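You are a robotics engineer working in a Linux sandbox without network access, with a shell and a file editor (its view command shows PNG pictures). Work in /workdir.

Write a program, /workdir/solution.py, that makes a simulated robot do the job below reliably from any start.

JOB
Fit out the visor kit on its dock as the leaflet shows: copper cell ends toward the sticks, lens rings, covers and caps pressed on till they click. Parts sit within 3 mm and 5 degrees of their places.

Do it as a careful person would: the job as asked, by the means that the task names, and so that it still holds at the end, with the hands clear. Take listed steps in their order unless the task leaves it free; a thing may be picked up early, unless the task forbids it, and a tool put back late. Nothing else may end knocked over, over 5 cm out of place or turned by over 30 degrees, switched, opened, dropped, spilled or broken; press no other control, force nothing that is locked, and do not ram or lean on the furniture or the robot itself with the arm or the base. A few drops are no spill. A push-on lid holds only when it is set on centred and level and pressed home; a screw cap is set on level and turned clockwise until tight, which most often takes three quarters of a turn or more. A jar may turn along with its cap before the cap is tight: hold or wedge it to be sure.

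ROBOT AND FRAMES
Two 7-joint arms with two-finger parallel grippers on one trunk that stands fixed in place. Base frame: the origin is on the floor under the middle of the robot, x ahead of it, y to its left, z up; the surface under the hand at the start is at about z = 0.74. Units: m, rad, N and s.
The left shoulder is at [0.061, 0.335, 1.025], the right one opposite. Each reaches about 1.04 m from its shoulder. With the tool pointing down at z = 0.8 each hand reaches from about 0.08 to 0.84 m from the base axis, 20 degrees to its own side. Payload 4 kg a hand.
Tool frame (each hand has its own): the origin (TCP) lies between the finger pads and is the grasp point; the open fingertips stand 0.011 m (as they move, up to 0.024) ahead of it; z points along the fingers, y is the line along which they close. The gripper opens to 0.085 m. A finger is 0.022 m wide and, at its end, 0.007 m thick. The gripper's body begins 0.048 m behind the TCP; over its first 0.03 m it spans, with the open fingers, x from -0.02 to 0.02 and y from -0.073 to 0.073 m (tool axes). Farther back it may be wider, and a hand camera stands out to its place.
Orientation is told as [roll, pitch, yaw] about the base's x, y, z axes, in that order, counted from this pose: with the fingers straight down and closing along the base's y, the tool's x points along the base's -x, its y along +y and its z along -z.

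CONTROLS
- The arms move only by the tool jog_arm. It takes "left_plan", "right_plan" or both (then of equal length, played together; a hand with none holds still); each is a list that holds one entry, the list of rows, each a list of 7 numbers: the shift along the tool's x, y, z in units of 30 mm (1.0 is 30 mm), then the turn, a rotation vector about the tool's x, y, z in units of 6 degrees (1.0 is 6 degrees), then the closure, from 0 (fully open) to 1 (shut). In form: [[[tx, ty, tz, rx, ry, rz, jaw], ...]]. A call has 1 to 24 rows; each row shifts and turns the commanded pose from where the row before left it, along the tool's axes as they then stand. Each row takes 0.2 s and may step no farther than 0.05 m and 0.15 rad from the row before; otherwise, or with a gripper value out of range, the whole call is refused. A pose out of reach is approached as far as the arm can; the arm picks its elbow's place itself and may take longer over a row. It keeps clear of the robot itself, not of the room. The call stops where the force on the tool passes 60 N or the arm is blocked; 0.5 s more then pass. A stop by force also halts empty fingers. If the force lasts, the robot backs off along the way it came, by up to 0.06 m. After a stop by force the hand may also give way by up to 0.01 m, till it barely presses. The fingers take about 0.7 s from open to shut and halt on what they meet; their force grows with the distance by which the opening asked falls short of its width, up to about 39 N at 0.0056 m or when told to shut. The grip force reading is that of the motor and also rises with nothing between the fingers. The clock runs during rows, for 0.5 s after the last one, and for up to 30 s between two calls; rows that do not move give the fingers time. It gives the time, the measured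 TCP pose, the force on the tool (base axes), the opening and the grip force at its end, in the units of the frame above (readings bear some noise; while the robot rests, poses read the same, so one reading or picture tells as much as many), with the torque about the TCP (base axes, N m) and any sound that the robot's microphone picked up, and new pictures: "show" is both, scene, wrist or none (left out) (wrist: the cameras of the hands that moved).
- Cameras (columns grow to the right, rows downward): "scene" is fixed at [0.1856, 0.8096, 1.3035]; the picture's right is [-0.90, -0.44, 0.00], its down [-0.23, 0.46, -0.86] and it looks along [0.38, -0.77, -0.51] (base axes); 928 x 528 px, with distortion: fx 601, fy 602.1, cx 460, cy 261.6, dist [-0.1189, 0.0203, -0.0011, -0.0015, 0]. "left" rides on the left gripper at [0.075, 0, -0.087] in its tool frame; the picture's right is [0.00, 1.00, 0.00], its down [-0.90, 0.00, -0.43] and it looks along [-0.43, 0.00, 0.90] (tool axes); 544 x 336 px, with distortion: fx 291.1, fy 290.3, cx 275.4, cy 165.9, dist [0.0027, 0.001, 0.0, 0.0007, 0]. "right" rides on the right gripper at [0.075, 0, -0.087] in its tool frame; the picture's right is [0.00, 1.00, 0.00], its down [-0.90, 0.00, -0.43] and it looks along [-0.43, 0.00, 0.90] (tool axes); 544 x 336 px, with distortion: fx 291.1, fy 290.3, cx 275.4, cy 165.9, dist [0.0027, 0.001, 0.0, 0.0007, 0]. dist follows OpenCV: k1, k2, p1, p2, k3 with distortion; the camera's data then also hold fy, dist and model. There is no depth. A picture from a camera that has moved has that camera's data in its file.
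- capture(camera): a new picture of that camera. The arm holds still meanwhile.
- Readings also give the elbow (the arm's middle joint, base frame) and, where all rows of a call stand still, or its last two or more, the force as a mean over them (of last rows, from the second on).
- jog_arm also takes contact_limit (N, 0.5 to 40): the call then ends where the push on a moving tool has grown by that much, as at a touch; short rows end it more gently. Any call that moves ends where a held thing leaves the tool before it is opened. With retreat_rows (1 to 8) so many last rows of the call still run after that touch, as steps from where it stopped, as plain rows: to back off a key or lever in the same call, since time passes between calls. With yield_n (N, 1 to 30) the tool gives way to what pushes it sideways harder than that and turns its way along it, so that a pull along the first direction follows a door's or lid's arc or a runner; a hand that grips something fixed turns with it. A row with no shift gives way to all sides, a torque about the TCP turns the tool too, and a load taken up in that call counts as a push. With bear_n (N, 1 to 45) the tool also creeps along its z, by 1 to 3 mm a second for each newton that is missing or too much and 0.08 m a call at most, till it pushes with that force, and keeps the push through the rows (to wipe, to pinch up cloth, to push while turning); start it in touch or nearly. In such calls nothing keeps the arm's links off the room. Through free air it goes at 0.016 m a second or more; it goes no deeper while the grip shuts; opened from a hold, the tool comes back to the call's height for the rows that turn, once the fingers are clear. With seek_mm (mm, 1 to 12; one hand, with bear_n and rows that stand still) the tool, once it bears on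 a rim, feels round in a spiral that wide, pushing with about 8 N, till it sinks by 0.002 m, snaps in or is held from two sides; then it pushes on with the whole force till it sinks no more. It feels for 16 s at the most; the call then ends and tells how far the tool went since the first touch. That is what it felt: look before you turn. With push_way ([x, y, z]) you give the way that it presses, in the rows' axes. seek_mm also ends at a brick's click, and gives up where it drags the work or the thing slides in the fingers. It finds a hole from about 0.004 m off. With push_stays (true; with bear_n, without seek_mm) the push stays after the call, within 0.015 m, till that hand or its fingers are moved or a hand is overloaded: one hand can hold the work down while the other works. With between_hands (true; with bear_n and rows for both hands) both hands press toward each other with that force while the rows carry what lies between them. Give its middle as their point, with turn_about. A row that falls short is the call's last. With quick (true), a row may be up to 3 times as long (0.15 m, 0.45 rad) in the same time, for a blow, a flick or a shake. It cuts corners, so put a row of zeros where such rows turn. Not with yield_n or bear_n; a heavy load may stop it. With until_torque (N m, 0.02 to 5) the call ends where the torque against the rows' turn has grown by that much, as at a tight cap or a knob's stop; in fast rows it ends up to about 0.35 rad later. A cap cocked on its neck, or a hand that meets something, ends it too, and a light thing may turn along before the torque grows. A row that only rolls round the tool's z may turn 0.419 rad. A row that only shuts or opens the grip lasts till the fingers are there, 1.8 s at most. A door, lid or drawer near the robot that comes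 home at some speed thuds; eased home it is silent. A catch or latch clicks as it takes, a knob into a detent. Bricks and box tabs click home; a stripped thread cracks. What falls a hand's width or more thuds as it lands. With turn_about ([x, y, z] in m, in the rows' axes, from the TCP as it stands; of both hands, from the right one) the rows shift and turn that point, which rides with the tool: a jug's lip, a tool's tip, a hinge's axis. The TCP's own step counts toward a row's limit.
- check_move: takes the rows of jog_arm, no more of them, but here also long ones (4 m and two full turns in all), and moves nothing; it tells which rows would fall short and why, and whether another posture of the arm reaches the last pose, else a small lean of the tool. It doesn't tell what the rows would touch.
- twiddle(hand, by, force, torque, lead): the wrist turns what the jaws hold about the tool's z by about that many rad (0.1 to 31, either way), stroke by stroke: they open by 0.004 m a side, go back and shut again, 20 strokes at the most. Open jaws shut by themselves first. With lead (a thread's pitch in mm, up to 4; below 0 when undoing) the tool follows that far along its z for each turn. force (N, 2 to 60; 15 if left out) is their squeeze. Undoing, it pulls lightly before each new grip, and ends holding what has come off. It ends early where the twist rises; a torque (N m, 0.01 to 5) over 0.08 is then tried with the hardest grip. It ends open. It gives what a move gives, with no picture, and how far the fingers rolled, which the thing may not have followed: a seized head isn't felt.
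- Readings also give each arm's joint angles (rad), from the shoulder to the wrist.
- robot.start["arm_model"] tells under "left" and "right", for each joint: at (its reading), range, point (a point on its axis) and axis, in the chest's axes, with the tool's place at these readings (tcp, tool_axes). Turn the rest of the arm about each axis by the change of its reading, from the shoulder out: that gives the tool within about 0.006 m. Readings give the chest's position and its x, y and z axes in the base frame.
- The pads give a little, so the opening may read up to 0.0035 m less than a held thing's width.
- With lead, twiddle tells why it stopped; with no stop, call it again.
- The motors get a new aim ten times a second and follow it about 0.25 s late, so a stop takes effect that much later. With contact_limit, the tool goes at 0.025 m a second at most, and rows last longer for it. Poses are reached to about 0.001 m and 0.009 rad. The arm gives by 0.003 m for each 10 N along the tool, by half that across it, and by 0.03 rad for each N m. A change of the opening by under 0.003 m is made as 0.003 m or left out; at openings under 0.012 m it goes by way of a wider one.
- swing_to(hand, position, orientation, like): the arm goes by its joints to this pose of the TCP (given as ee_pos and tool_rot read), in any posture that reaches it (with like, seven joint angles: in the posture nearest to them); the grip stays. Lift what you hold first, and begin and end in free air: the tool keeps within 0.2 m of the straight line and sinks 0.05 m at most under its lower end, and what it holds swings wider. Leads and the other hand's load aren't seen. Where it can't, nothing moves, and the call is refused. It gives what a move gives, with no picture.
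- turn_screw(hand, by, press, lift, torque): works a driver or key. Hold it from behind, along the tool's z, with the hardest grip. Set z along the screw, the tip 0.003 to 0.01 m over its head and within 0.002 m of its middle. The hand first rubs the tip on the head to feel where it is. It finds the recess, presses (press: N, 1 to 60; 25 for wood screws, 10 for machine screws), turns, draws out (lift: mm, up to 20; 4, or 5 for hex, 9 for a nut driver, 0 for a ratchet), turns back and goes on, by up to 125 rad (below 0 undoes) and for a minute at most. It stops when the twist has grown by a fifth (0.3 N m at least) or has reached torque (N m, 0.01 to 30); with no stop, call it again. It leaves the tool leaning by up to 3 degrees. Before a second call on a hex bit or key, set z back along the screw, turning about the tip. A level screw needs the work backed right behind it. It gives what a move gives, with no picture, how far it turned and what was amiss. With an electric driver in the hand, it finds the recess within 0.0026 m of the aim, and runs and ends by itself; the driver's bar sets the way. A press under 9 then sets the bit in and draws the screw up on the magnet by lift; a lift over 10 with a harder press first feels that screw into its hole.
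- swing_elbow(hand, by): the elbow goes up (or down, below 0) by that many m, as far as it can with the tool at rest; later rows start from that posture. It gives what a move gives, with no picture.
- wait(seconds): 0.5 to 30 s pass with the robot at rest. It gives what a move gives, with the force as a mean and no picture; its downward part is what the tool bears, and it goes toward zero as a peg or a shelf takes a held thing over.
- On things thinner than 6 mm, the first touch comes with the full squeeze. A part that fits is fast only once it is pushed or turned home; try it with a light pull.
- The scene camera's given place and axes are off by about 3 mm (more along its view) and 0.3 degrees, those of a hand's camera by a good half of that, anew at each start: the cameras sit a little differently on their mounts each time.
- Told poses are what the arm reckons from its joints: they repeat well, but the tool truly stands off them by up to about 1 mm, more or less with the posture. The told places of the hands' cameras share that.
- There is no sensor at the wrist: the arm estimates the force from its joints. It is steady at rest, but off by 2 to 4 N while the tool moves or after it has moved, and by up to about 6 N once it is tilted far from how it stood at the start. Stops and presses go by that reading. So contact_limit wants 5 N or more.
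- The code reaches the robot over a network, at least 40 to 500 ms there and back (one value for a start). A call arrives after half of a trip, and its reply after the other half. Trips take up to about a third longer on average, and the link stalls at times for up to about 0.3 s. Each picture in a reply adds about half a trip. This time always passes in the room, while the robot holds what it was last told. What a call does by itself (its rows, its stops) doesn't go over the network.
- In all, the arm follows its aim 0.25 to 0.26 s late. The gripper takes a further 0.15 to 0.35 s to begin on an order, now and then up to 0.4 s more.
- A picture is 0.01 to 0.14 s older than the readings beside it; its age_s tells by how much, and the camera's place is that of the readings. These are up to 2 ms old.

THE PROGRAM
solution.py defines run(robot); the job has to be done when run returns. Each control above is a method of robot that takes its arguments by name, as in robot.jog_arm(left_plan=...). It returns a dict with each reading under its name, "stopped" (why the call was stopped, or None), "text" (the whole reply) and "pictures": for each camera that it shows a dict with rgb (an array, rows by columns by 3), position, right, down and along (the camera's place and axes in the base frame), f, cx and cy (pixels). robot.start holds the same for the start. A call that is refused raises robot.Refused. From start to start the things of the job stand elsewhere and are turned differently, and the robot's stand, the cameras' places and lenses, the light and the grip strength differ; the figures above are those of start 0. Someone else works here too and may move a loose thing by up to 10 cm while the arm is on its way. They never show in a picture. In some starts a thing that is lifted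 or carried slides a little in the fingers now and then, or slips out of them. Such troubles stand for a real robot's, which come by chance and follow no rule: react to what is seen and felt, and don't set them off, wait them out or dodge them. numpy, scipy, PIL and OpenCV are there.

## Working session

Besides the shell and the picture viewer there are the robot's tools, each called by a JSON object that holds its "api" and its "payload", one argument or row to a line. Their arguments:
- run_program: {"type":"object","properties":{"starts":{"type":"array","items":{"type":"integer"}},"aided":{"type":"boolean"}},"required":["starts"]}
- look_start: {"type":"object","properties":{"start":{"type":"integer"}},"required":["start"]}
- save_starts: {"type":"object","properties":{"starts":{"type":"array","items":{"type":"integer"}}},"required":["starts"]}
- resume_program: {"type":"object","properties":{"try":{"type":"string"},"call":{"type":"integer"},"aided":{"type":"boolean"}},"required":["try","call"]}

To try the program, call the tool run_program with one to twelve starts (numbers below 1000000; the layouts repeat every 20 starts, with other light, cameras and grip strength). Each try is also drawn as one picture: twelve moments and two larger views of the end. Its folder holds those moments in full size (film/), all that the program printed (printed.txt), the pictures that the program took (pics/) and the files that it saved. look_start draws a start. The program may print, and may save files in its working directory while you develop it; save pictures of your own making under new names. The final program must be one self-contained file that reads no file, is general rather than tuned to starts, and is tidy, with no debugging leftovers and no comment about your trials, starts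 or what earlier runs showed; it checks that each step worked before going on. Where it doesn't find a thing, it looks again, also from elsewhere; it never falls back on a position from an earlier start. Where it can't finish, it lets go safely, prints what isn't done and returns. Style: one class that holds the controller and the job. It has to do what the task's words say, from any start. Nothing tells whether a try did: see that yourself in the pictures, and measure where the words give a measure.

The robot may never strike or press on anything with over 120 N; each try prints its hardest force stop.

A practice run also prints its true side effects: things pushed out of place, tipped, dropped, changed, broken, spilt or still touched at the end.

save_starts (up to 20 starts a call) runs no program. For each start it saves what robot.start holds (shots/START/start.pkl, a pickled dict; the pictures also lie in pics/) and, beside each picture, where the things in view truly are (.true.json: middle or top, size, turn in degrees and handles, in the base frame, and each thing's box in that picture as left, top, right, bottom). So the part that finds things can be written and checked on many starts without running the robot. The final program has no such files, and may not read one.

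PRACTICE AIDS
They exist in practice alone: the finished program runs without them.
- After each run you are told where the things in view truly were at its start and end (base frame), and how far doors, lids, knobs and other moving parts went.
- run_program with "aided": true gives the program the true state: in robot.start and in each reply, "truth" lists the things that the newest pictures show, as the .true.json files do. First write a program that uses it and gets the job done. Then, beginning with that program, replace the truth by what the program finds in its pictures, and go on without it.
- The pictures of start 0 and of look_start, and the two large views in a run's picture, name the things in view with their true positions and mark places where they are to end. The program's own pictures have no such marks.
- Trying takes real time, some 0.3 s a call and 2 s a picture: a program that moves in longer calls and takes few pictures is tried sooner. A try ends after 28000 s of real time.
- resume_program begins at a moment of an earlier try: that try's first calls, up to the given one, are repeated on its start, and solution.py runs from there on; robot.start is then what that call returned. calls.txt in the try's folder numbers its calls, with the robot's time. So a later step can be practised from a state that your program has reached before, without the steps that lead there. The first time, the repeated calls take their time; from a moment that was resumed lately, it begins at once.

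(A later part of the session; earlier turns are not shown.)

```bash
cd /workdir && ls -la . src runs | head -80 && wc -l src/* && cat src/a_head.py src/b_models.py
```

```text
.:
total 160
drwxr-xr-x  8 agent agent  4096 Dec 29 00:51 .
drwxr-xr-x 22 root  root   4096 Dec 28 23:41 ..
-rw-r--r--  1 agent agent  3078 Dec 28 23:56 ba.py
-rw-r--r--  1 agent agent   468 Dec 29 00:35 build.py
-rw-r--r--  1 agent agent   685 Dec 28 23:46 cam.py
-rw-r--r--  1 agent agent  7818 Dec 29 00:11 collect.py
-rw-r--r--  1 agent agent  3926 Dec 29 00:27 dims.py
-rw-r--r--  1 agent agent   671 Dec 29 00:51 e1.py
-rw-r--r--  1 agent agent  1120 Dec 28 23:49 kin.py
-rw-r--r--  1 agent agent  1999 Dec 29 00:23 lib.py
-rw-r--r--  1 agent agent  4941 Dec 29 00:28 mounts.pkl
-rw-r--r--  1 agent agent  1451 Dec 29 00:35 offline.py
drwxr-xr-x  2 agent agent  4096 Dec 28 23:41 pics
drwxr-xr-x 33 agent agent  4096 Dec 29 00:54 runs
drwxr-xr-x 22 agent agent  4096 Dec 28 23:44 shots
-rw-r--r--  1 agent agent   765 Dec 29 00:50 show.py
-rw-r--r--  1 agent agent 52355 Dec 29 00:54 solution.py
drwxr-xr-x  2 agent agent  4096 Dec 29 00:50 src
drwxr-xr-x  3 agent agent  4096 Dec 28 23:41 start0
-rw-r--r--  1 agent agent   447 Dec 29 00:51 t.py
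-rw-r--r--  1 agent agent   501 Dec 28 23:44 tab.py
drwxr-xr-x  2 agent agent  4096 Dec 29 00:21 v
-rw-r--r--  1 agent agent  1727 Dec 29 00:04 vw.py
-rw-r--r--  1 agent agent  5104 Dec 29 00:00 x1.py

runs:
total 132
drwxr-xr-x 33 agent agent 4096 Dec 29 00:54 .
drwxr-xr-x  8 agent agent 4096 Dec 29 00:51 ..
drwxr-xr-x  3 agent agent 4096 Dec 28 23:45 002_start12
drwxr-xr-x  4 agent agent 4096 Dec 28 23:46 003_start0
drwxr-xr-x  4 agent agent 4096 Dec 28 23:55 004_start0
drwxr-xr-x  4 agent agent 4096 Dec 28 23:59 005_start11
drwxr-xr-x  4 agent agent 4096 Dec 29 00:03 006_start11
drwxr-xr-x  4 agent agent 4096 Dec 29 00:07 007_start16
drwxr-xr-x  4 agent agent 4096 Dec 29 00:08 007_start5
drwxr-xr-x  4 agent agent 4096 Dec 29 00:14 008_start0
drwxr-xr-x  4 agent agent 4096 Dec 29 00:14 008_start1
drwxr-xr-x  4 agent agent 4096 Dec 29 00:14 008_start10
drwxr-xr-x  4 agent agent 4096 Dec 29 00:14 008_start12
drwxr-xr-x  4 agent agent 4096 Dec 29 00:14 008_start15
drwxr-xr-x  4 agent agent 4096 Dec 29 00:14 008_start18
drwxr-xr-x  4 agent agent 4096 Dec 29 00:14 008_start19
drwxr-xr-x  4 agent agent 4096 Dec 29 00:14 008_start2
drwxr-xr-x  4 agent agent 4096 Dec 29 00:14 008_start3
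drwxr-xr-x  4 agent agent 4096 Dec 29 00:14 008_start4
drwxr-xr-x  4 agent agent 4096 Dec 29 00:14 008_start6
drwxr-xr-x  4 agent agent 4096 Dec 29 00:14 008_start8
drwxr-xr-x  4 agent agent 4096 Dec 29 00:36 009_start1
drwxr-xr-x  4 agent agent 4096 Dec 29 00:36 009_start2
drwxr-xr-x  4 agent agent 4096 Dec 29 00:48 010_start1
drwxr-xr-x  3 agent agent 4096 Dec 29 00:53 011_start1
drwxr-xr-x  4 agent agent 4096 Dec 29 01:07 012_start12
drwxr-xr-x  4 agent agent 4096 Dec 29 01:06 012_start13
drwxr-xr-x  4 agent agent 4096 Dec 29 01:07 012_start14
drwxr-xr-x  4 agent agent 4096 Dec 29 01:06 012_start15
drwxr-xr-x  4 agent agent 4096 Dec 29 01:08 012_start17
drwxr-xr-x  4 agent agent 4096 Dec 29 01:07 012_start2
drwxr-xr-x  4 agent agent 4096 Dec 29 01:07 012_start7
drwxr-xr-x  4 agent agent 4096 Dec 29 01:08 012_start9

src:
total 76
drwxr-xr-x 2 agent agent  4096 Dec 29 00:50 .
drwxr-xr-x 8 agent agent  4096 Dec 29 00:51 ..
-rw-r--r-- 1 agent agent   437 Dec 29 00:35 a_head.py
-rw-r--r-- 1 agent agent  4406 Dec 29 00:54 b_models.py
-rw-r--r-- 1 agent agent 15361 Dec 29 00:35 c_geo.py
-rw-r--r-- 1 agent agent  3270 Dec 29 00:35 d_parts.py
-rw-r--r-- 1 agent agent 25091 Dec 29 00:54 f_job.py
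-rw-r--r-- 1 agent agent  1791 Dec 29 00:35 z_aided.py
-rw-r--r-- 1 agent agent  1999 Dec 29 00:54 z_debug.py
   15 src/a_head.py
   72 src/b_models.py
  299 src/c_geo.py
   70 src/d_parts.py
  491 src/f_job.py
   27 src/z_aided.py
   28 src/z_debug.py
 1002 total
"""Fits out the visor kit on its dock.

Every part has a small solid model. The models are found in the hand cameras' pictures, fitted
to the edges seen there, and used to plan grips that touch nothing else.
"""
from functools import lru_cache
from itertools import product
from types import SimpleNamespace as Record

import cv2
import numpy as np
from scipy.spatial.transform import Rotation

MM = 0.001
UP = np.array([0.0, 0.0, 1.0])
TABLE_TOP = 0.74
WIDE_OPEN = 0.0853
HANDS = {"left": 1, "right": -1}
POINTING_DOWN = np.diag([-1.0, 1.0, -1.0])

# A model is a list of upright prisms, in mm from the middle of the thing's foot: (role, colour,
# x, y, half width, half length, corner radius, bottom, top, chamfer below, chamfer above).
SOLID, POCKET, MARK = 1, -1, 0
BAYS = ((0, 22, 89.3, 47.1), (0, -53, 36, 11), (-130, 0, 21.2, 66.2), (130, 0, 21.2, 66.2))
PRISMS = {
    "board": [(SOLID, "wood", 0, 0, 370, 150, 0, 0, 9, 0, 0),
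              *[(SOLID, "wood", x, y, 11, 3, 0, 9, 21, 0, 0) for x in (-325, 325) for y in (-6, -37)]],
    "dock": [(SOLID, "dark", 0, 0, 164.8, 78, 0, 1.3, 23, 0, 0),
             *[(POCKET, "dark", *bay, 0, 13, 23, 0, 0) for bay in BAYS],
             *[(MARK, "gold", x + d, y, 1.9, 1.9, 1.9, 13.8, 13.8, 0, 0) for x, y, _, _ in BAYS for d in (-6, 6)]],
    "visor": [(SOLID, "white", 0, 0, 88.1, 46.1, 22.5, 0, 54.3, 7, 0),
              (POCKET, "grey", 0, 0, 84.3, 42.4, 18.6, 45, 54.3, 0, 0),
              *[(SOLID, "dark", x, 2, 23.8, 23.8, 23.8, 46.4, 47, 0, 0) for x in (-32, 32)],
              *[(SOLID, "dark", x, 2, 20, 20, 20, 47, 56, 0, 0) for x in (-32, 32)]],
    "pad": [(SOLID, "dark", 0, 0, 88, 46, 22.6, 8, 25.5, 0, 3.6),
            (SOLID, "dark", 0, 0, 83.3, 41.8, 17.2, 0, 8, 0, 0),
            (POCKET, "dark", 0, 0, 73.1, 31.2, 7.2, 0, 25.5, 0, 2.5),
            (MARK, "orange", 0, -38.4, 15, 7.4, 0, 25.2, 25.2, 0, 0)],
    "wand": [(SOLID, "white", 0, 0, 19.85, 64.8, 8.1, 0, 20.1, 3.8, 0.3),
             (SOLID, "dark", 0, -28, 10.6, 28.8, 4, 21, 25.6, 0, 2),
             (POCKET, "dark", 0, -28, 8.7, 26.7, 0, 7.5, 25.6, 0, 0),
             (MARK, "dark", 0, 42, 8.8, 8.8, 8.8, 20.9, 20.9, 0, 0),
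             *[(MARK, "dark", x, 18, 3.8, 3.8, 3.8, 20.9, 20.9, 0, 0) for x in (-8, 8)],
             (SOLID, "grey", 0, 42, 2.9, 2.9, 2.9, 22, 30.5, 0, 0)],
    "cell": [(SOLID, "green", 0, 0, 6.8, 6.8, 6.8, 0, 32.7, 0, 0),
             (SOLID, "orange", 0, 0, 6.9, 6.9, 6.9, 32.7, 48.6, 0, 0)],
    "cover": [(SOLID, "grey", 0, 0, 13.9, 32, 5.2, 0, 11.9, 0, 1.2)],
    "cap": [(SOLID, "teal", 0, 0, 9.45, 9.45, 9.45, 0, 13.6, 0.7, 1.9),
            (POCKET, "teal", 0, 0, 3.6, 3.6, 3.6, 0, 10, 0, 0)],
    "ring": [(SOLID, "tint", 0, 0, 24.4, 24.4, 24.4, 0, 13.5, 0, 0.9),
             (POCKET, "glass", 0, 0, 17.3, 17.3, 17.3, 0, 13.5, 0, 0)],
    "pack": [(SOLID, "yellow", 0, 0, 34.9, 10, 4.2, 0, 48.5, 3, 1.5),
             *[(MARK, "dark", x, 0, 1.3, 1.3, 1.3, 48.7, 48.7, 0, 0) for x in (-12, -4, 4, 12)]],
    "jaws": [(SOLID, "dark", 0, 18.6, 10.9, 30, 5.1, *z, 0.01, 0.01) for z in ((42.62, 49.27), (-49.27, -42.62))],
    "slab": [(SOLID, "grey", 0, 0, 2000, 2000, 0, -500, 0, 0, 0)],
    "leaflet": [(SOLID, "grey", 0, 40, 265, 40, 0, 0, 310, 0, 0)],
    "hand": [(SOLID, "dark", 20, 0, 90, 75, 40, -20, 450, 0, 0)],
}
ROUND = ("cell", "cap", "ring")

# Where a part is gripped as it normally lies, in mm: (x, y, height of the fingertips,
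# direction of closing in degrees, width, how much that grip is disliked).
GRIPS = {
    "visor": [(x, 2, 48.3, 0, 40, 0) for x in (-32, 32)],
    "pad": [(0, -38.5, 12, 90, 15, 0), (0, 38.5, 12, 90, 15, 0), (80.5, 0, 11, 0, 15, 0.6), (-80.5, 0, 11, 0, 15, 0.6)],
    "wand": [(0, y, 12, 0, 40, abs(y) / 100) for y in (-10, -25, -38, -50)],
    "cell": [(0, y, 4.2, 0, 14, abs(y) / 25) for y in (0, -7, 7, -14, 14)],
    "cover": [(0, y, 2.5, 0, 28, abs(y) / 25) for y in (0, -7, 7, -14, 14)] + [(0, 0, 2.5, 90, 64, 1)],
    "cap": [(0, 0, 3, angle, 19, 0) for angle in range(0, 180, 15)],
    "ring": [(0, 0, 3, angle, 49, 0) for angle in range(0, 180, 15)],
    "pack": [(x, 0, z, 90, 20, abs(x) / 30 + (z - 30) / 20) for x in (0, -12, 12) for z in (30, 37)]
            + [(0, 0, 28, 0, 70, 0.4)],
}

# The leaflet's steps: (part, the kind of thing that takes it, the seats on that in mm,
# how deep it goes in, whether it clicks).
STEPS = [
    ("visor", "dock", [(0, 22, 13.5)], 10, False),
    ("blue ring", "visor", [(-32, 2, 49.2)], 8, True),
    ("red ring", "visor", [(32, 2, 49.2)], 8, True),
    ("pad", "visor", [(0, 0, 46.3)], 10, False),
    ("wand", "dock", [(-130, 0, 13.5), (130, 0, 13.5)], 10, False),
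    ("cell", "wand", [(0, -28, 20.5)], 12, False),
    ("cover", "wand", [(0, -28, 20.2)], 6, True),
    ("cap", "wand", [(0, 42, 23.4)], 7, True),
    ("pack", "dock", [(0, -53, 13.5)], 10, False),
]
```

```bash
cd /workdir && cat src/c_geo.py src/d_parts.py
```

```text
def unit(v):
    return v / np.maximum(np.linalg.norm(v, axis=-1, keepdims=True), 1e-12)


def turn(vector):
    return Rotation.from_rotvec(vector).as_matrix()


def turn_vector(matrix):
    return Rotation.from_matrix(matrix[:3, :3]).as_rotvec()


def frame(position=(0, 0, 0), axes=np.eye(3)):
    pose = np.eye(4)
    pose[:3, :3], pose[:3, 3] = axes[:3, :3], position
    return pose


def inverse(pose):
    return frame(-pose[:3, 3] @ pose[:3, :3], pose.T)


def carry(pose, points):
    return points @ pose[:3, :3].T + pose[:3, 3]


def outline(half_x, half_y, radius, spacing):
    """Evenly spaced points of a rounded rectangle, and their outward normals."""
    angles = np.radians(np.repeat(np.arange(4) * 90, 16) + np.tile(np.linspace(0, 90, 16), 4))
    normals = np.c_[np.cos(angles), np.sin(angles)]
    corners = np.repeat([(1, 1), (-1, 1), (-1, -1), (1, -1)], 16, axis=0)
    points = corners * (half_x - radius, half_y - radius) + radius * normals
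    path = np.c_[points, normals][[*range(64), 0]]
    length = np.r_[0, np.cumsum(np.linalg.norm(np.diff(path[:, :2], axis=0), axis=1) + 1e-12)]
    count = 4 * max(2, round(length[-1] / spacing / 4))
    at = (np.arange(count) + 0.5) * length[-1] / count
    even = np.stack([np.interp(at, length, column) for column in path.T], axis=1)
    return even[:, :2], unit(even[:, 2:]), points, angles


def prism_distances(prisms, points):
    """Signed distance of points to each prism."""
    role, x, y, half_x, half_y, radius, low, high, foot, head = prisms.T
    dx = np.abs(points[..., :1] - x) - half_x + radius
    dy = np.abs(points[..., 1:2] - y) - half_y + radius
    side = np.hypot(np.maximum(dx, 0), np.maximum(dy, 0)) + np.minimum(np.maximum(dx, dy), 0) - radius
    under, over = low - points[..., 2:], points[..., 2:] - high
    end = np.maximum(under, over)
    box = np.hypot(np.maximum(side, 0), np.maximum(end, 0)) + np.minimum(np.maximum(side, end), 0)
    return np.maximum(box, (side + np.maximum(under + foot, over + head)) * 0.707)


def model_distance(model, points):
    """Signed distance of points, given in the model's frame, to its surface."""
    each = prism_distances(model.body, points)
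    distance = each[..., 0]
    for k in range(1, len(model.body)):
        solid = model.body[k, 0] == SOLID
        distance = np.minimum(distance, each[..., k]) if solid else np.maximum(distance, -each[..., k])
    return distance


def prism_edges(prism, spacing, index):
    """Points on a prism's edges, as rows of place, tangent, the two faces' normals, and sharp or not."""
    role, x, y, half_x, half_y, radius, low, high, foot, head = prism
    loops = [(head, high, 90, 45), (0, high - head, 45, 0)] if head else [(0, high, 90, 0)]
    if role != MARK:
        loops += [(0, low + foot, 0, -45), (foot, low, -45, -90)] if foot else [(0, low, 0, -90 * role)]
    for inset, z, *slopes in loops:
        grow = -inset * role
        flat, out, _, _ = outline(half_x + grow, half_y + grow, max(radius + grow, 0), spacing)
        ones = np.ones((len(flat), 1))
        faces = [np.c_[out * role * np.cos(s), ones * np.sin(s)] for s in np.radians(slopes)]
        sharp = abs(slopes[0] - slopes[1]) == 90
        yield np.c_[flat + (x, y), ones * z, -out[:, 1], out[:, 0], ones * 0, *faces, ones * sharp,
                    ones * index, out, ones * (max(slopes) > 0 and (role != POCKET or z > low)), ones*(inset>0), ones*(not sharp and inset==0)] #DEV
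    if role == SOLID:
        _, _, flat, angles = outline(half_x, half_y, radius, spacing)
        ones = np.ones((len(flat), 1))
        limits = angles[::16].repeat(16)
        turned = [np.clip(angles + d, limits, limits + np.pi / 2) for d in np.radians([-3, 3])]
        faces = [np.c_[np.cos(a), np.sin(a), ones * 0] for a in turned]
        for z in np.arange(low + foot + spacing / 2, high - head, spacing):
            yield np.c_[flat + (x, y), ones * z, ones * UP, *faces, ones * 0,
                        ones*index, np.cos(angles), np.sin(angles), ones*0.5, ones*0, ones*0] #DEV


def build_model(rows):
    prisms = np.array([(row[0], *(np.array(row[2:]) * MM)) for row in rows])
    body = prisms[prisms[:, 0] != MARK].copy()
    low, high = body[:, 6].min(), body[:, 7].max()
    pockets = body[:, 0] == POCKET
    body[pockets, 6] -= 5 * MM * (body[pockets, 6] <= low)
    body[pockets, 7] += 5 * MM * (body[pockets, 7] >= prisms[0, 7] - 0.5 * MM)
    body[pockets, 8:] = 0
    spacing = np.clip(prisms[0, 3:5].sum() / 22, 1.5 * MM, 5 * MM)
    spacing = max(spacing, prisms[0, 3] / 40)
    return Record(prisms=prisms, body=body, colours=[row[1] for row in rows], middle=UP * (low + high) / 2,
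                  half=np.r_[np.max(np.abs(body[:, 1:3]) + body[:, 3:5], axis=0), (high - low) / 2],
                  edges=np.vstack([e for i, prism in enumerate(prisms) for e in prism_edges(prism, spacing, i)]))


MODELS = {kind: build_model(rows) for kind, rows in PRISMS.items()}


def distance_to(things, points, within=0.03):
    """Each point's distance to the nearest of the things, capped."""
    nearest = np.full(len(points), within)
    for thing in things:
        local = carry(inverse(thing.pose), points)
        near = (np.abs(local - thing.model.middle) < thing.model.half + within).all(axis=1)
        if near.any():
            nearest[near] = np.minimum(nearest[near], model_distance(thing.model, local[near]))
    return nearest


def fingertip(opening):
    """How far the fingertips stand ahead of the TCP."""
    return np.sqrt(0.0575 ** 2 - (opening / 2 - 0.0057) ** 2) - 0.0327


def finger_boxes(opening):
    """Both fingers as boxes in the tool frame, (low corner, high corner) each; the pads come first."""
    y, tip = opening / 2, fingertip(opening)
    return np.array([((-x, min(y * side, (y + out) * side), tip - top), (x, max(y * side, (y + out) * side), tip - end))
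                     for x, out, top, end in ((0.011, 0.0066, 0.0375, 0), (0.0075, 0.013, 0.045, 0.007),
                                              (0.0135, 0.022, 0.045, 0.034), (0.0135, 0.032, 0.07, 0.041))
                     for side in (1, -1)])


def wire_box(low, high, spacing):
    axes = [np.linspace(a, b, int(np.ceil((b - a) / spacing)) + 1) for a, b in zip(low, high)]
    points = np.stack(np.meshgrid(*axes), axis=-1).reshape(-1, 3)
    return points[((points == low) | (points == high)).sum(axis=1) >= 2]


@lru_cache(maxsize=None)
def hand_points(opening):
    """Points on the hand in the tool frame, and the room that each should be left."""
    boxes = finger_boxes(opening)
    rim = outline(0.011, 0.01875, 0.005, 0.004)[0] + (0, fingertip(opening) - 0.01875)
    pads = [np.insert(rim, 1, y, axis=1) for y in boxes[:2, :, 1].ravel()]
    links = [wire_box(*box, 0.006) for box in boxes[2:]]
    body = [wire_box(low, high, 0.012) for low, high in np.array([
        ((-20, -68, -100), (20, 68, -52)), ((58, -25, -122), (107, 25, -77)),
        ((-56, -38, -135), (58, 38, -75)), ((-45, -45, -300), (45, 45, -135))]) * MM]
    points = np.vstack(pads + links + body)
    return points, np.interp(points[:, 2], (-0.075, -0.04), (6 * MM, 0))


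def arm_angles(hand, tool):
    """The joint angles that give a tool pose with the elbow up; None if the arm would be strained."""
    side, upper, lower = HANDS[hand], 0.4208, 0.3144
    x, y, z = tool[:3, 3] - 0.3095 * tool[:3, 2] - (0.06, 0.33 * side, 1.025)
    bend = np.arccos(np.clip((x * x + y * y + z * z - upper ** 2 - lower ** 2) / (2 * upper * lower), -1, 1))
    lean = np.arctan2(np.hypot(x, y), z) - np.arctan2(lower * np.sin(bend), upper + lower * np.cos(bend))
    heading = np.arctan2(y, x)
    ch, sh, cf, sf = np.cos(heading), np.sin(heading), np.cos(lean + bend), np.sin(lean + bend)
    wrist = np.array([[ch * cf, sh * cf, -sf], [-sh, ch, 0], [ch * sf, sh * sf, cf]]) @ tool[:3, :3] * (-1, -1, 1)
    angles = np.array([-side * heading, lean, 0, bend, side * np.arctan2(wrist[1, 2], wrist[0, 2]),
                       np.arccos(np.clip(wrist[2, 2], -1, 1)), side * np.arctan2(wrist[2, 1], -wrist[2, 0])])
    within = (angles > (-2, -0.1, -1, 0.25, -1.9, 0.3, -2.75)) & (angles < (2, 2, 1, 2.38, 1.9, 1.92, 2.75))
    return angles if within.all() else None


def between(start, end, twist=None, stride=0.04):
    """Poses on the straight way from start to end, each within one row of the one before.

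    twist tells roughly how far, and so which way round, the tool is to roll."""
    change = start[:3, :3].T @ end[:3, :3]
    swing = unit(np.cross(UP, change[:, 2])) * np.arccos(np.clip(change[2, 2], -1, 1))
    roll = turn_vector(turn(-swing) @ change)[2]
    if twist is not None:
        roll += 2 * np.pi * round((twist - roll) / (2 * np.pi))
    shift = end[:3, 3] - start[:3, 3]
    count = int(max(np.linalg.norm(shift) / stride, np.hypot(roll, np.linalg.norm(swing)) / 0.135)) + 1
    return [frame(start[:3, 3] + t * shift, start[:3, :3] @ turn(swing * t) @ turn(UP * roll * t))
            for t in np.arange(1, count + 1) / count]


def shifted(pose, shift):
    return frame(pose[:3, 3] + shift, pose)


def tilt_of(axis):
    return np.arccos(np.clip(axis[2], -1, 1))


def project(view, points):
    """Pixel places of points of the base frame."""
    local = (points - view.pose[:3, 3]) @ view.pose[:3, :3]
    x, y = np.moveaxis(local[..., :2] / np.maximum(local[..., 2:], 0.01), -1, 0)
    k1, k2, p1, p2 = view.dist[:4]
    r2 = x * x + y * y
    radial = 1 + k1 * np.minimum(r2, 2) + k2 * np.minimum(r2, 2) ** 2
    return np.stack([x * radial + 2 * p1 * x * y + p2 * (r2 + 2 * x * x),
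                     y * radial + p1 * (r2 + 2 * y * y) + 2 * p2 * x * y], axis=-1) * view.focal + view.centre


def sample(image, pixels):
    grid = pixels.astype(np.float32)
    return cv2.remap(image, grid[..., 0], grid[..., 1], cv2.INTER_LINEAR, borderMode=cv2.BORDER_REPLICATE)


def in_sight(view, points, things, margin=1.2 * MM):
    """Which points are in the picture, and hidden neither by the fingers nor by the things."""
    pixels = project(view, points)
    seen = ((pixels > 4) & (pixels < np.array(view.image.shape[1::-1]) - 5)).all(axis=-1)
    eye = view.pose[:3, 3]
    if view.fingers is not None:
        to_tool = inverse(view.tool)
        start = carry(to_tool, eye)
        rays = (carry(to_tool, points) - start)[:, None, None]
        hits = (view.fingers + np.array([[-margin], [margin]]) - start) / np.where(rays == 0, 1e-9, rays)
        enter, leave = hits.min(axis=2).max(axis=2), hits.max(axis=2).min(axis=2)
        seen &= ~((enter < leave) & (enter < 1)).any(axis=1)
    steps = np.geomspace(2 * MM, 0.13, 20)[:, None]
    rays = points[seen, None] + unit(eye - points[seen])[:, None] * steps
    seen[seen] = distance_to(things, rays.reshape(-1, 3), 0.0).reshape(-1, len(steps)).min(axis=1) > -0.25 * MM
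    return seen


def visible_edges(view, model, pose, things=()):
    """The model's edge points that should show in the view."""
    edges = model.edges
    to_eye = carry(inverse(pose), view.pose[:3, 3]) - edges[:, :3]
    first, second = ((edges[:, k:k + 3] * to_eye).sum(axis=1) > 0 for k in (6, 9))
    edges = edges[(first != second) | (first & (edges[:, 12] > 0))]
    return edges[in_sight(view, carry(pose, edges[:, :3]), [Record(model=model, pose=pose), *things, *view.load])]


def find_edges(view, points, tangents, reach):
    """Looks across each projected edge: its pixel normal, the offset of the edge seen, its strength."""
    pixels = project(view, points)
    along = unit(project(view, points + 0.2 * MM * tangents) - pixels)
    across = along[:, ::-1] * (1, -1)
    offsets = np.arange(-2 * np.ceil(reach) - 3, 2 * np.ceil(reach) + 4) / 2
    line = pixels[:, None] + offsets[:, None] * across[:, None]
    profile = sum(sample(view.image, line + k * along[:, None]) for k in (-1.2, 0, 1.2)) / 3
    slope = np.linalg.norm(profile[:, 2:] - profile[:, :-2], axis=-1)
    before, here, after = slope[:, :-2], slope[:, 1:-1], slope[:, 2:]
    merit = np.sqrt(here) * ((here >= before) & (here > after)) * np.exp(-(offsets[2:-2] / reach) ** 2)
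    best = np.arange(len(points)), merit.argmax(axis=1)
    shift = (after[best] - before[best]) / np.maximum(2 * here[best] - before[best] - after[best], 1e-6) / 4
    strength = np.clip(here[best] / view.noise / 4 - 0.5, 0, 1) * (merit[best] > 0)
    return across, offsets[2:-2][best[1]] + np.clip(shift, -0.25, 0.25), strength


def edge_rows(view, pose, edges, reach, pivot):
    """How each edge's pixel offset answers to a shift and a turn about the pivot, the offsets, their weights."""
    points = carry(pose, edges[:, :3])
    across, offset, strength = find_edges(view, points, edges[:, 3:6] @ pose[:3, :3].T, reach)
    moved = project(view, points[:, None] + 0.1 * MM * np.eye(3)) - project(view, points)[:, None]
    by_shift = np.einsum("nkj,nj->nk", moved, across) / (0.1 * MM)
    return np.c_[by_shift, np.cross(points - pivot, by_shift)], offset, strength


def fit_pose(model, pose, views, spread, reaches=(6, 4, 3, 2, 1.5, 1.5), things=(), prior=None):
    """Moves the model onto the edges seen. spread: how far it may shift and turn along the base axes.

    Returns the pose and the share of its edges that were found."""
    prior = pose if prior is None else prior
    stiffness = np.diag(1 / np.array(spread, float) ** 2)
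    share = 0.0
    for count, reach in enumerate(reaches):
        if count % 2 == 0:
            shown = [(view, visible_edges(view, model, pose, things)) for view in views]
        pivot = carry(pose, model.middle)
        rows = [edge_rows(view, pose, edges, reach, pivot) for view, edges in shown if len(edges)]
        if not rows:
            return pose, 0.0
        jacobian, offset, strength = (np.concatenate(column) for column in zip(*rows))
        back = np.r_[carry(prior, model.middle) - pivot, turn_vector(prior[:3, :3] @ pose[:3, :3].T)]
        step = np.zeros(6)
        for scale in (reach, reach / 2, reach / 3):
            weight = strength / (1 + ((offset - jacobian @ step) / scale) ** 2) ** 2 / max(scale, 1) ** 2
            step = np.linalg.solve(jacobian.T * weight @ jacobian + stiffness,
                                   jacobian.T @ (weight * offset) + stiffness @ back)
        pose = frame(pivot + step[:3], turn(step[3:])) @ frame(-pivot) @ pose
        share = np.mean(strength * (np.abs(offset - jacobian @ step) < 0.9))
    return pose, share


CAMERA_IN_TOOL = frame((0.075, 0, -0.0872), turn([0, -0.44472, 0]) @ turn([0, 0, np.pi / 2]))


def make_view(picture, opening=None, mount=CAMERA_IN_TOOL):
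    """A picture with its camera; a hand's camera also with the tool's pose and the fingers."""
    raw = picture["rgb"].astype(np.float32)
    image = cv2.GaussianBlur(raw, (0, 0), 0.7)
    axes = Rotation.from_matrix(np.array([picture[k] for k in ("right", "down", "along")]).T).as_matrix()
    tool = frame(picture["position"], axes) @ inverse(CAMERA_IN_TOOL)
    return Record(image=image, pose=tool @ mount, tool=tool, load=[],
                  noise=0.6 * np.median(np.linalg.norm(np.diff(image, axis=1), axis=-1)),
                  focal=np.array([picture["f"], picture.get("fy", picture["f"])]),
                  centre=np.array([picture["cx"], picture["cy"]]), dist=picture.get("dist", np.zeros(5)),
                  fingers=None if opening is None else finger_boxes(opening))


def new_thing(name, pose=None):
    kind = name.split()[-1]
    return Record(name=name, kind=kind, model=MODELS[kind], pose=pose, seat=None)


def own_up(kind):
    """The part's own axis that points up once it is fitted."""
    return np.array([0.0, -1.0, 0.0]) if kind == "cell" else UP


def middle_of(thing, pose=None):
    return carry(thing.pose if pose is None else pose, thing.model.middle)


def unrolled(part, pose):
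    """A round part on its side, rolled about its axis till its y points down."""
    if part.kind not in ROUND or abs(pose[2, 2]) > 0.707:
        return pose
    across = unit(np.cross(pose[:3, 2], UP))
    return frame(pose[:3, 3], np.c_[across, np.cross(pose[:3, 2], across), pose[:3, 2]])


def resting_frame(part, pose):
    """The frame under the part's middle whose z is the part's axis nearest to the vertical."""
    k = np.abs(pose[2, :3]).argmax()
    up = np.eye(3)[k] * np.sign(pose[2, k])
    across = np.eye(3)[int(k == 0)]
    axes = np.c_[across, np.cross(up, across), up]
    return pose @ frame(part.model.middle - up * part.model.half[k], axes)


def is_upright(part):
    return (part.pose[:3, :3] @ own_up(part.kind))[2] > 0.707


def grips_on(part):
    """Ways to hold the part as it lies: (dislike, the tool's pose in the part's frame, width)."""
    rest = inverse(part.pose) @ resting_frame(part, part.pose)
    sites, pitches = GRIPS[part.kind], (0, 10, 20, 30, 40)
    if not is_upright(part):
        size = 2 * np.abs(rest[:3, :3].T @ part.model.half) / MM
        lying = np.abs(own_up(part.kind) @ rest[:3, :3])
        angles = range(0, 180, 15) if part.kind in ROUND and abs(rest[2, 2]) > 0.5 else (0, 90)
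        sites = [(0, 0, max(2, size[2] - 18) + lift, angle, size[int(angle == 90)], lift / 4 - size[int(angle == 90)] / 100)
                 for angle in angles for lift in (0, 2.5) if lying[int(angle == 90)] < 0.5 and size[int(angle == 90)] < 75]
        pitches = (10, 20, 27, 34, 42, 50, 56)
    for (x, y, floor, angle, width, dislike), flip, pitch in product(sites, (0, 180), {*pitches, *-np.array(pitches)}):
        lean = np.radians(pitch)
        axes = turn(UP * np.radians(angle + 90 + flip)) @ POINTING_DOWN @ turn([0, lean, 0])
        pinch = np.array([x, y, floor + 6 * abs(np.sin(lean)) + 6 * np.cos(lean) + 5]) * MM
        yield dislike, rest @ frame(pinch - axes[:, 2] * (fingertip(width * MM) - 0.011), axes), width * MM


def seated_poses(kind, place):
    """The poses, in its host's frame, that a part may take at a seat."""
    if kind == "cell":
        return [frame(np.array(place) * MM, turn([-np.pi / 2, 0, 0])) @ frame(-MODELS[kind].middle)]
    step = 15 if kind in ROUND else 180 if kind in ("cover", "pack") else 360
    return [frame(np.array(place) * MM, turn(UP * np.radians(angle))) for angle in range(0, 360, step)]


def seat_error(part, pose, seat):
    """How far a pose is from a seat: the shift in the host's frame, and the angle."""
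    local = inverse(seat.host.pose) @ pose
    shift = middle_of(part, local) - middle_of(part, seat.poses[0])
    if part.kind in ROUND:
        return shift, np.arccos(np.clip(local[:3, 2] @ seat.poses[0][:3, 2], -1, 1))
    return shift, min(np.linalg.norm(turn_vector(inverse(goal) @ local)) for goal in seat.poses)
```

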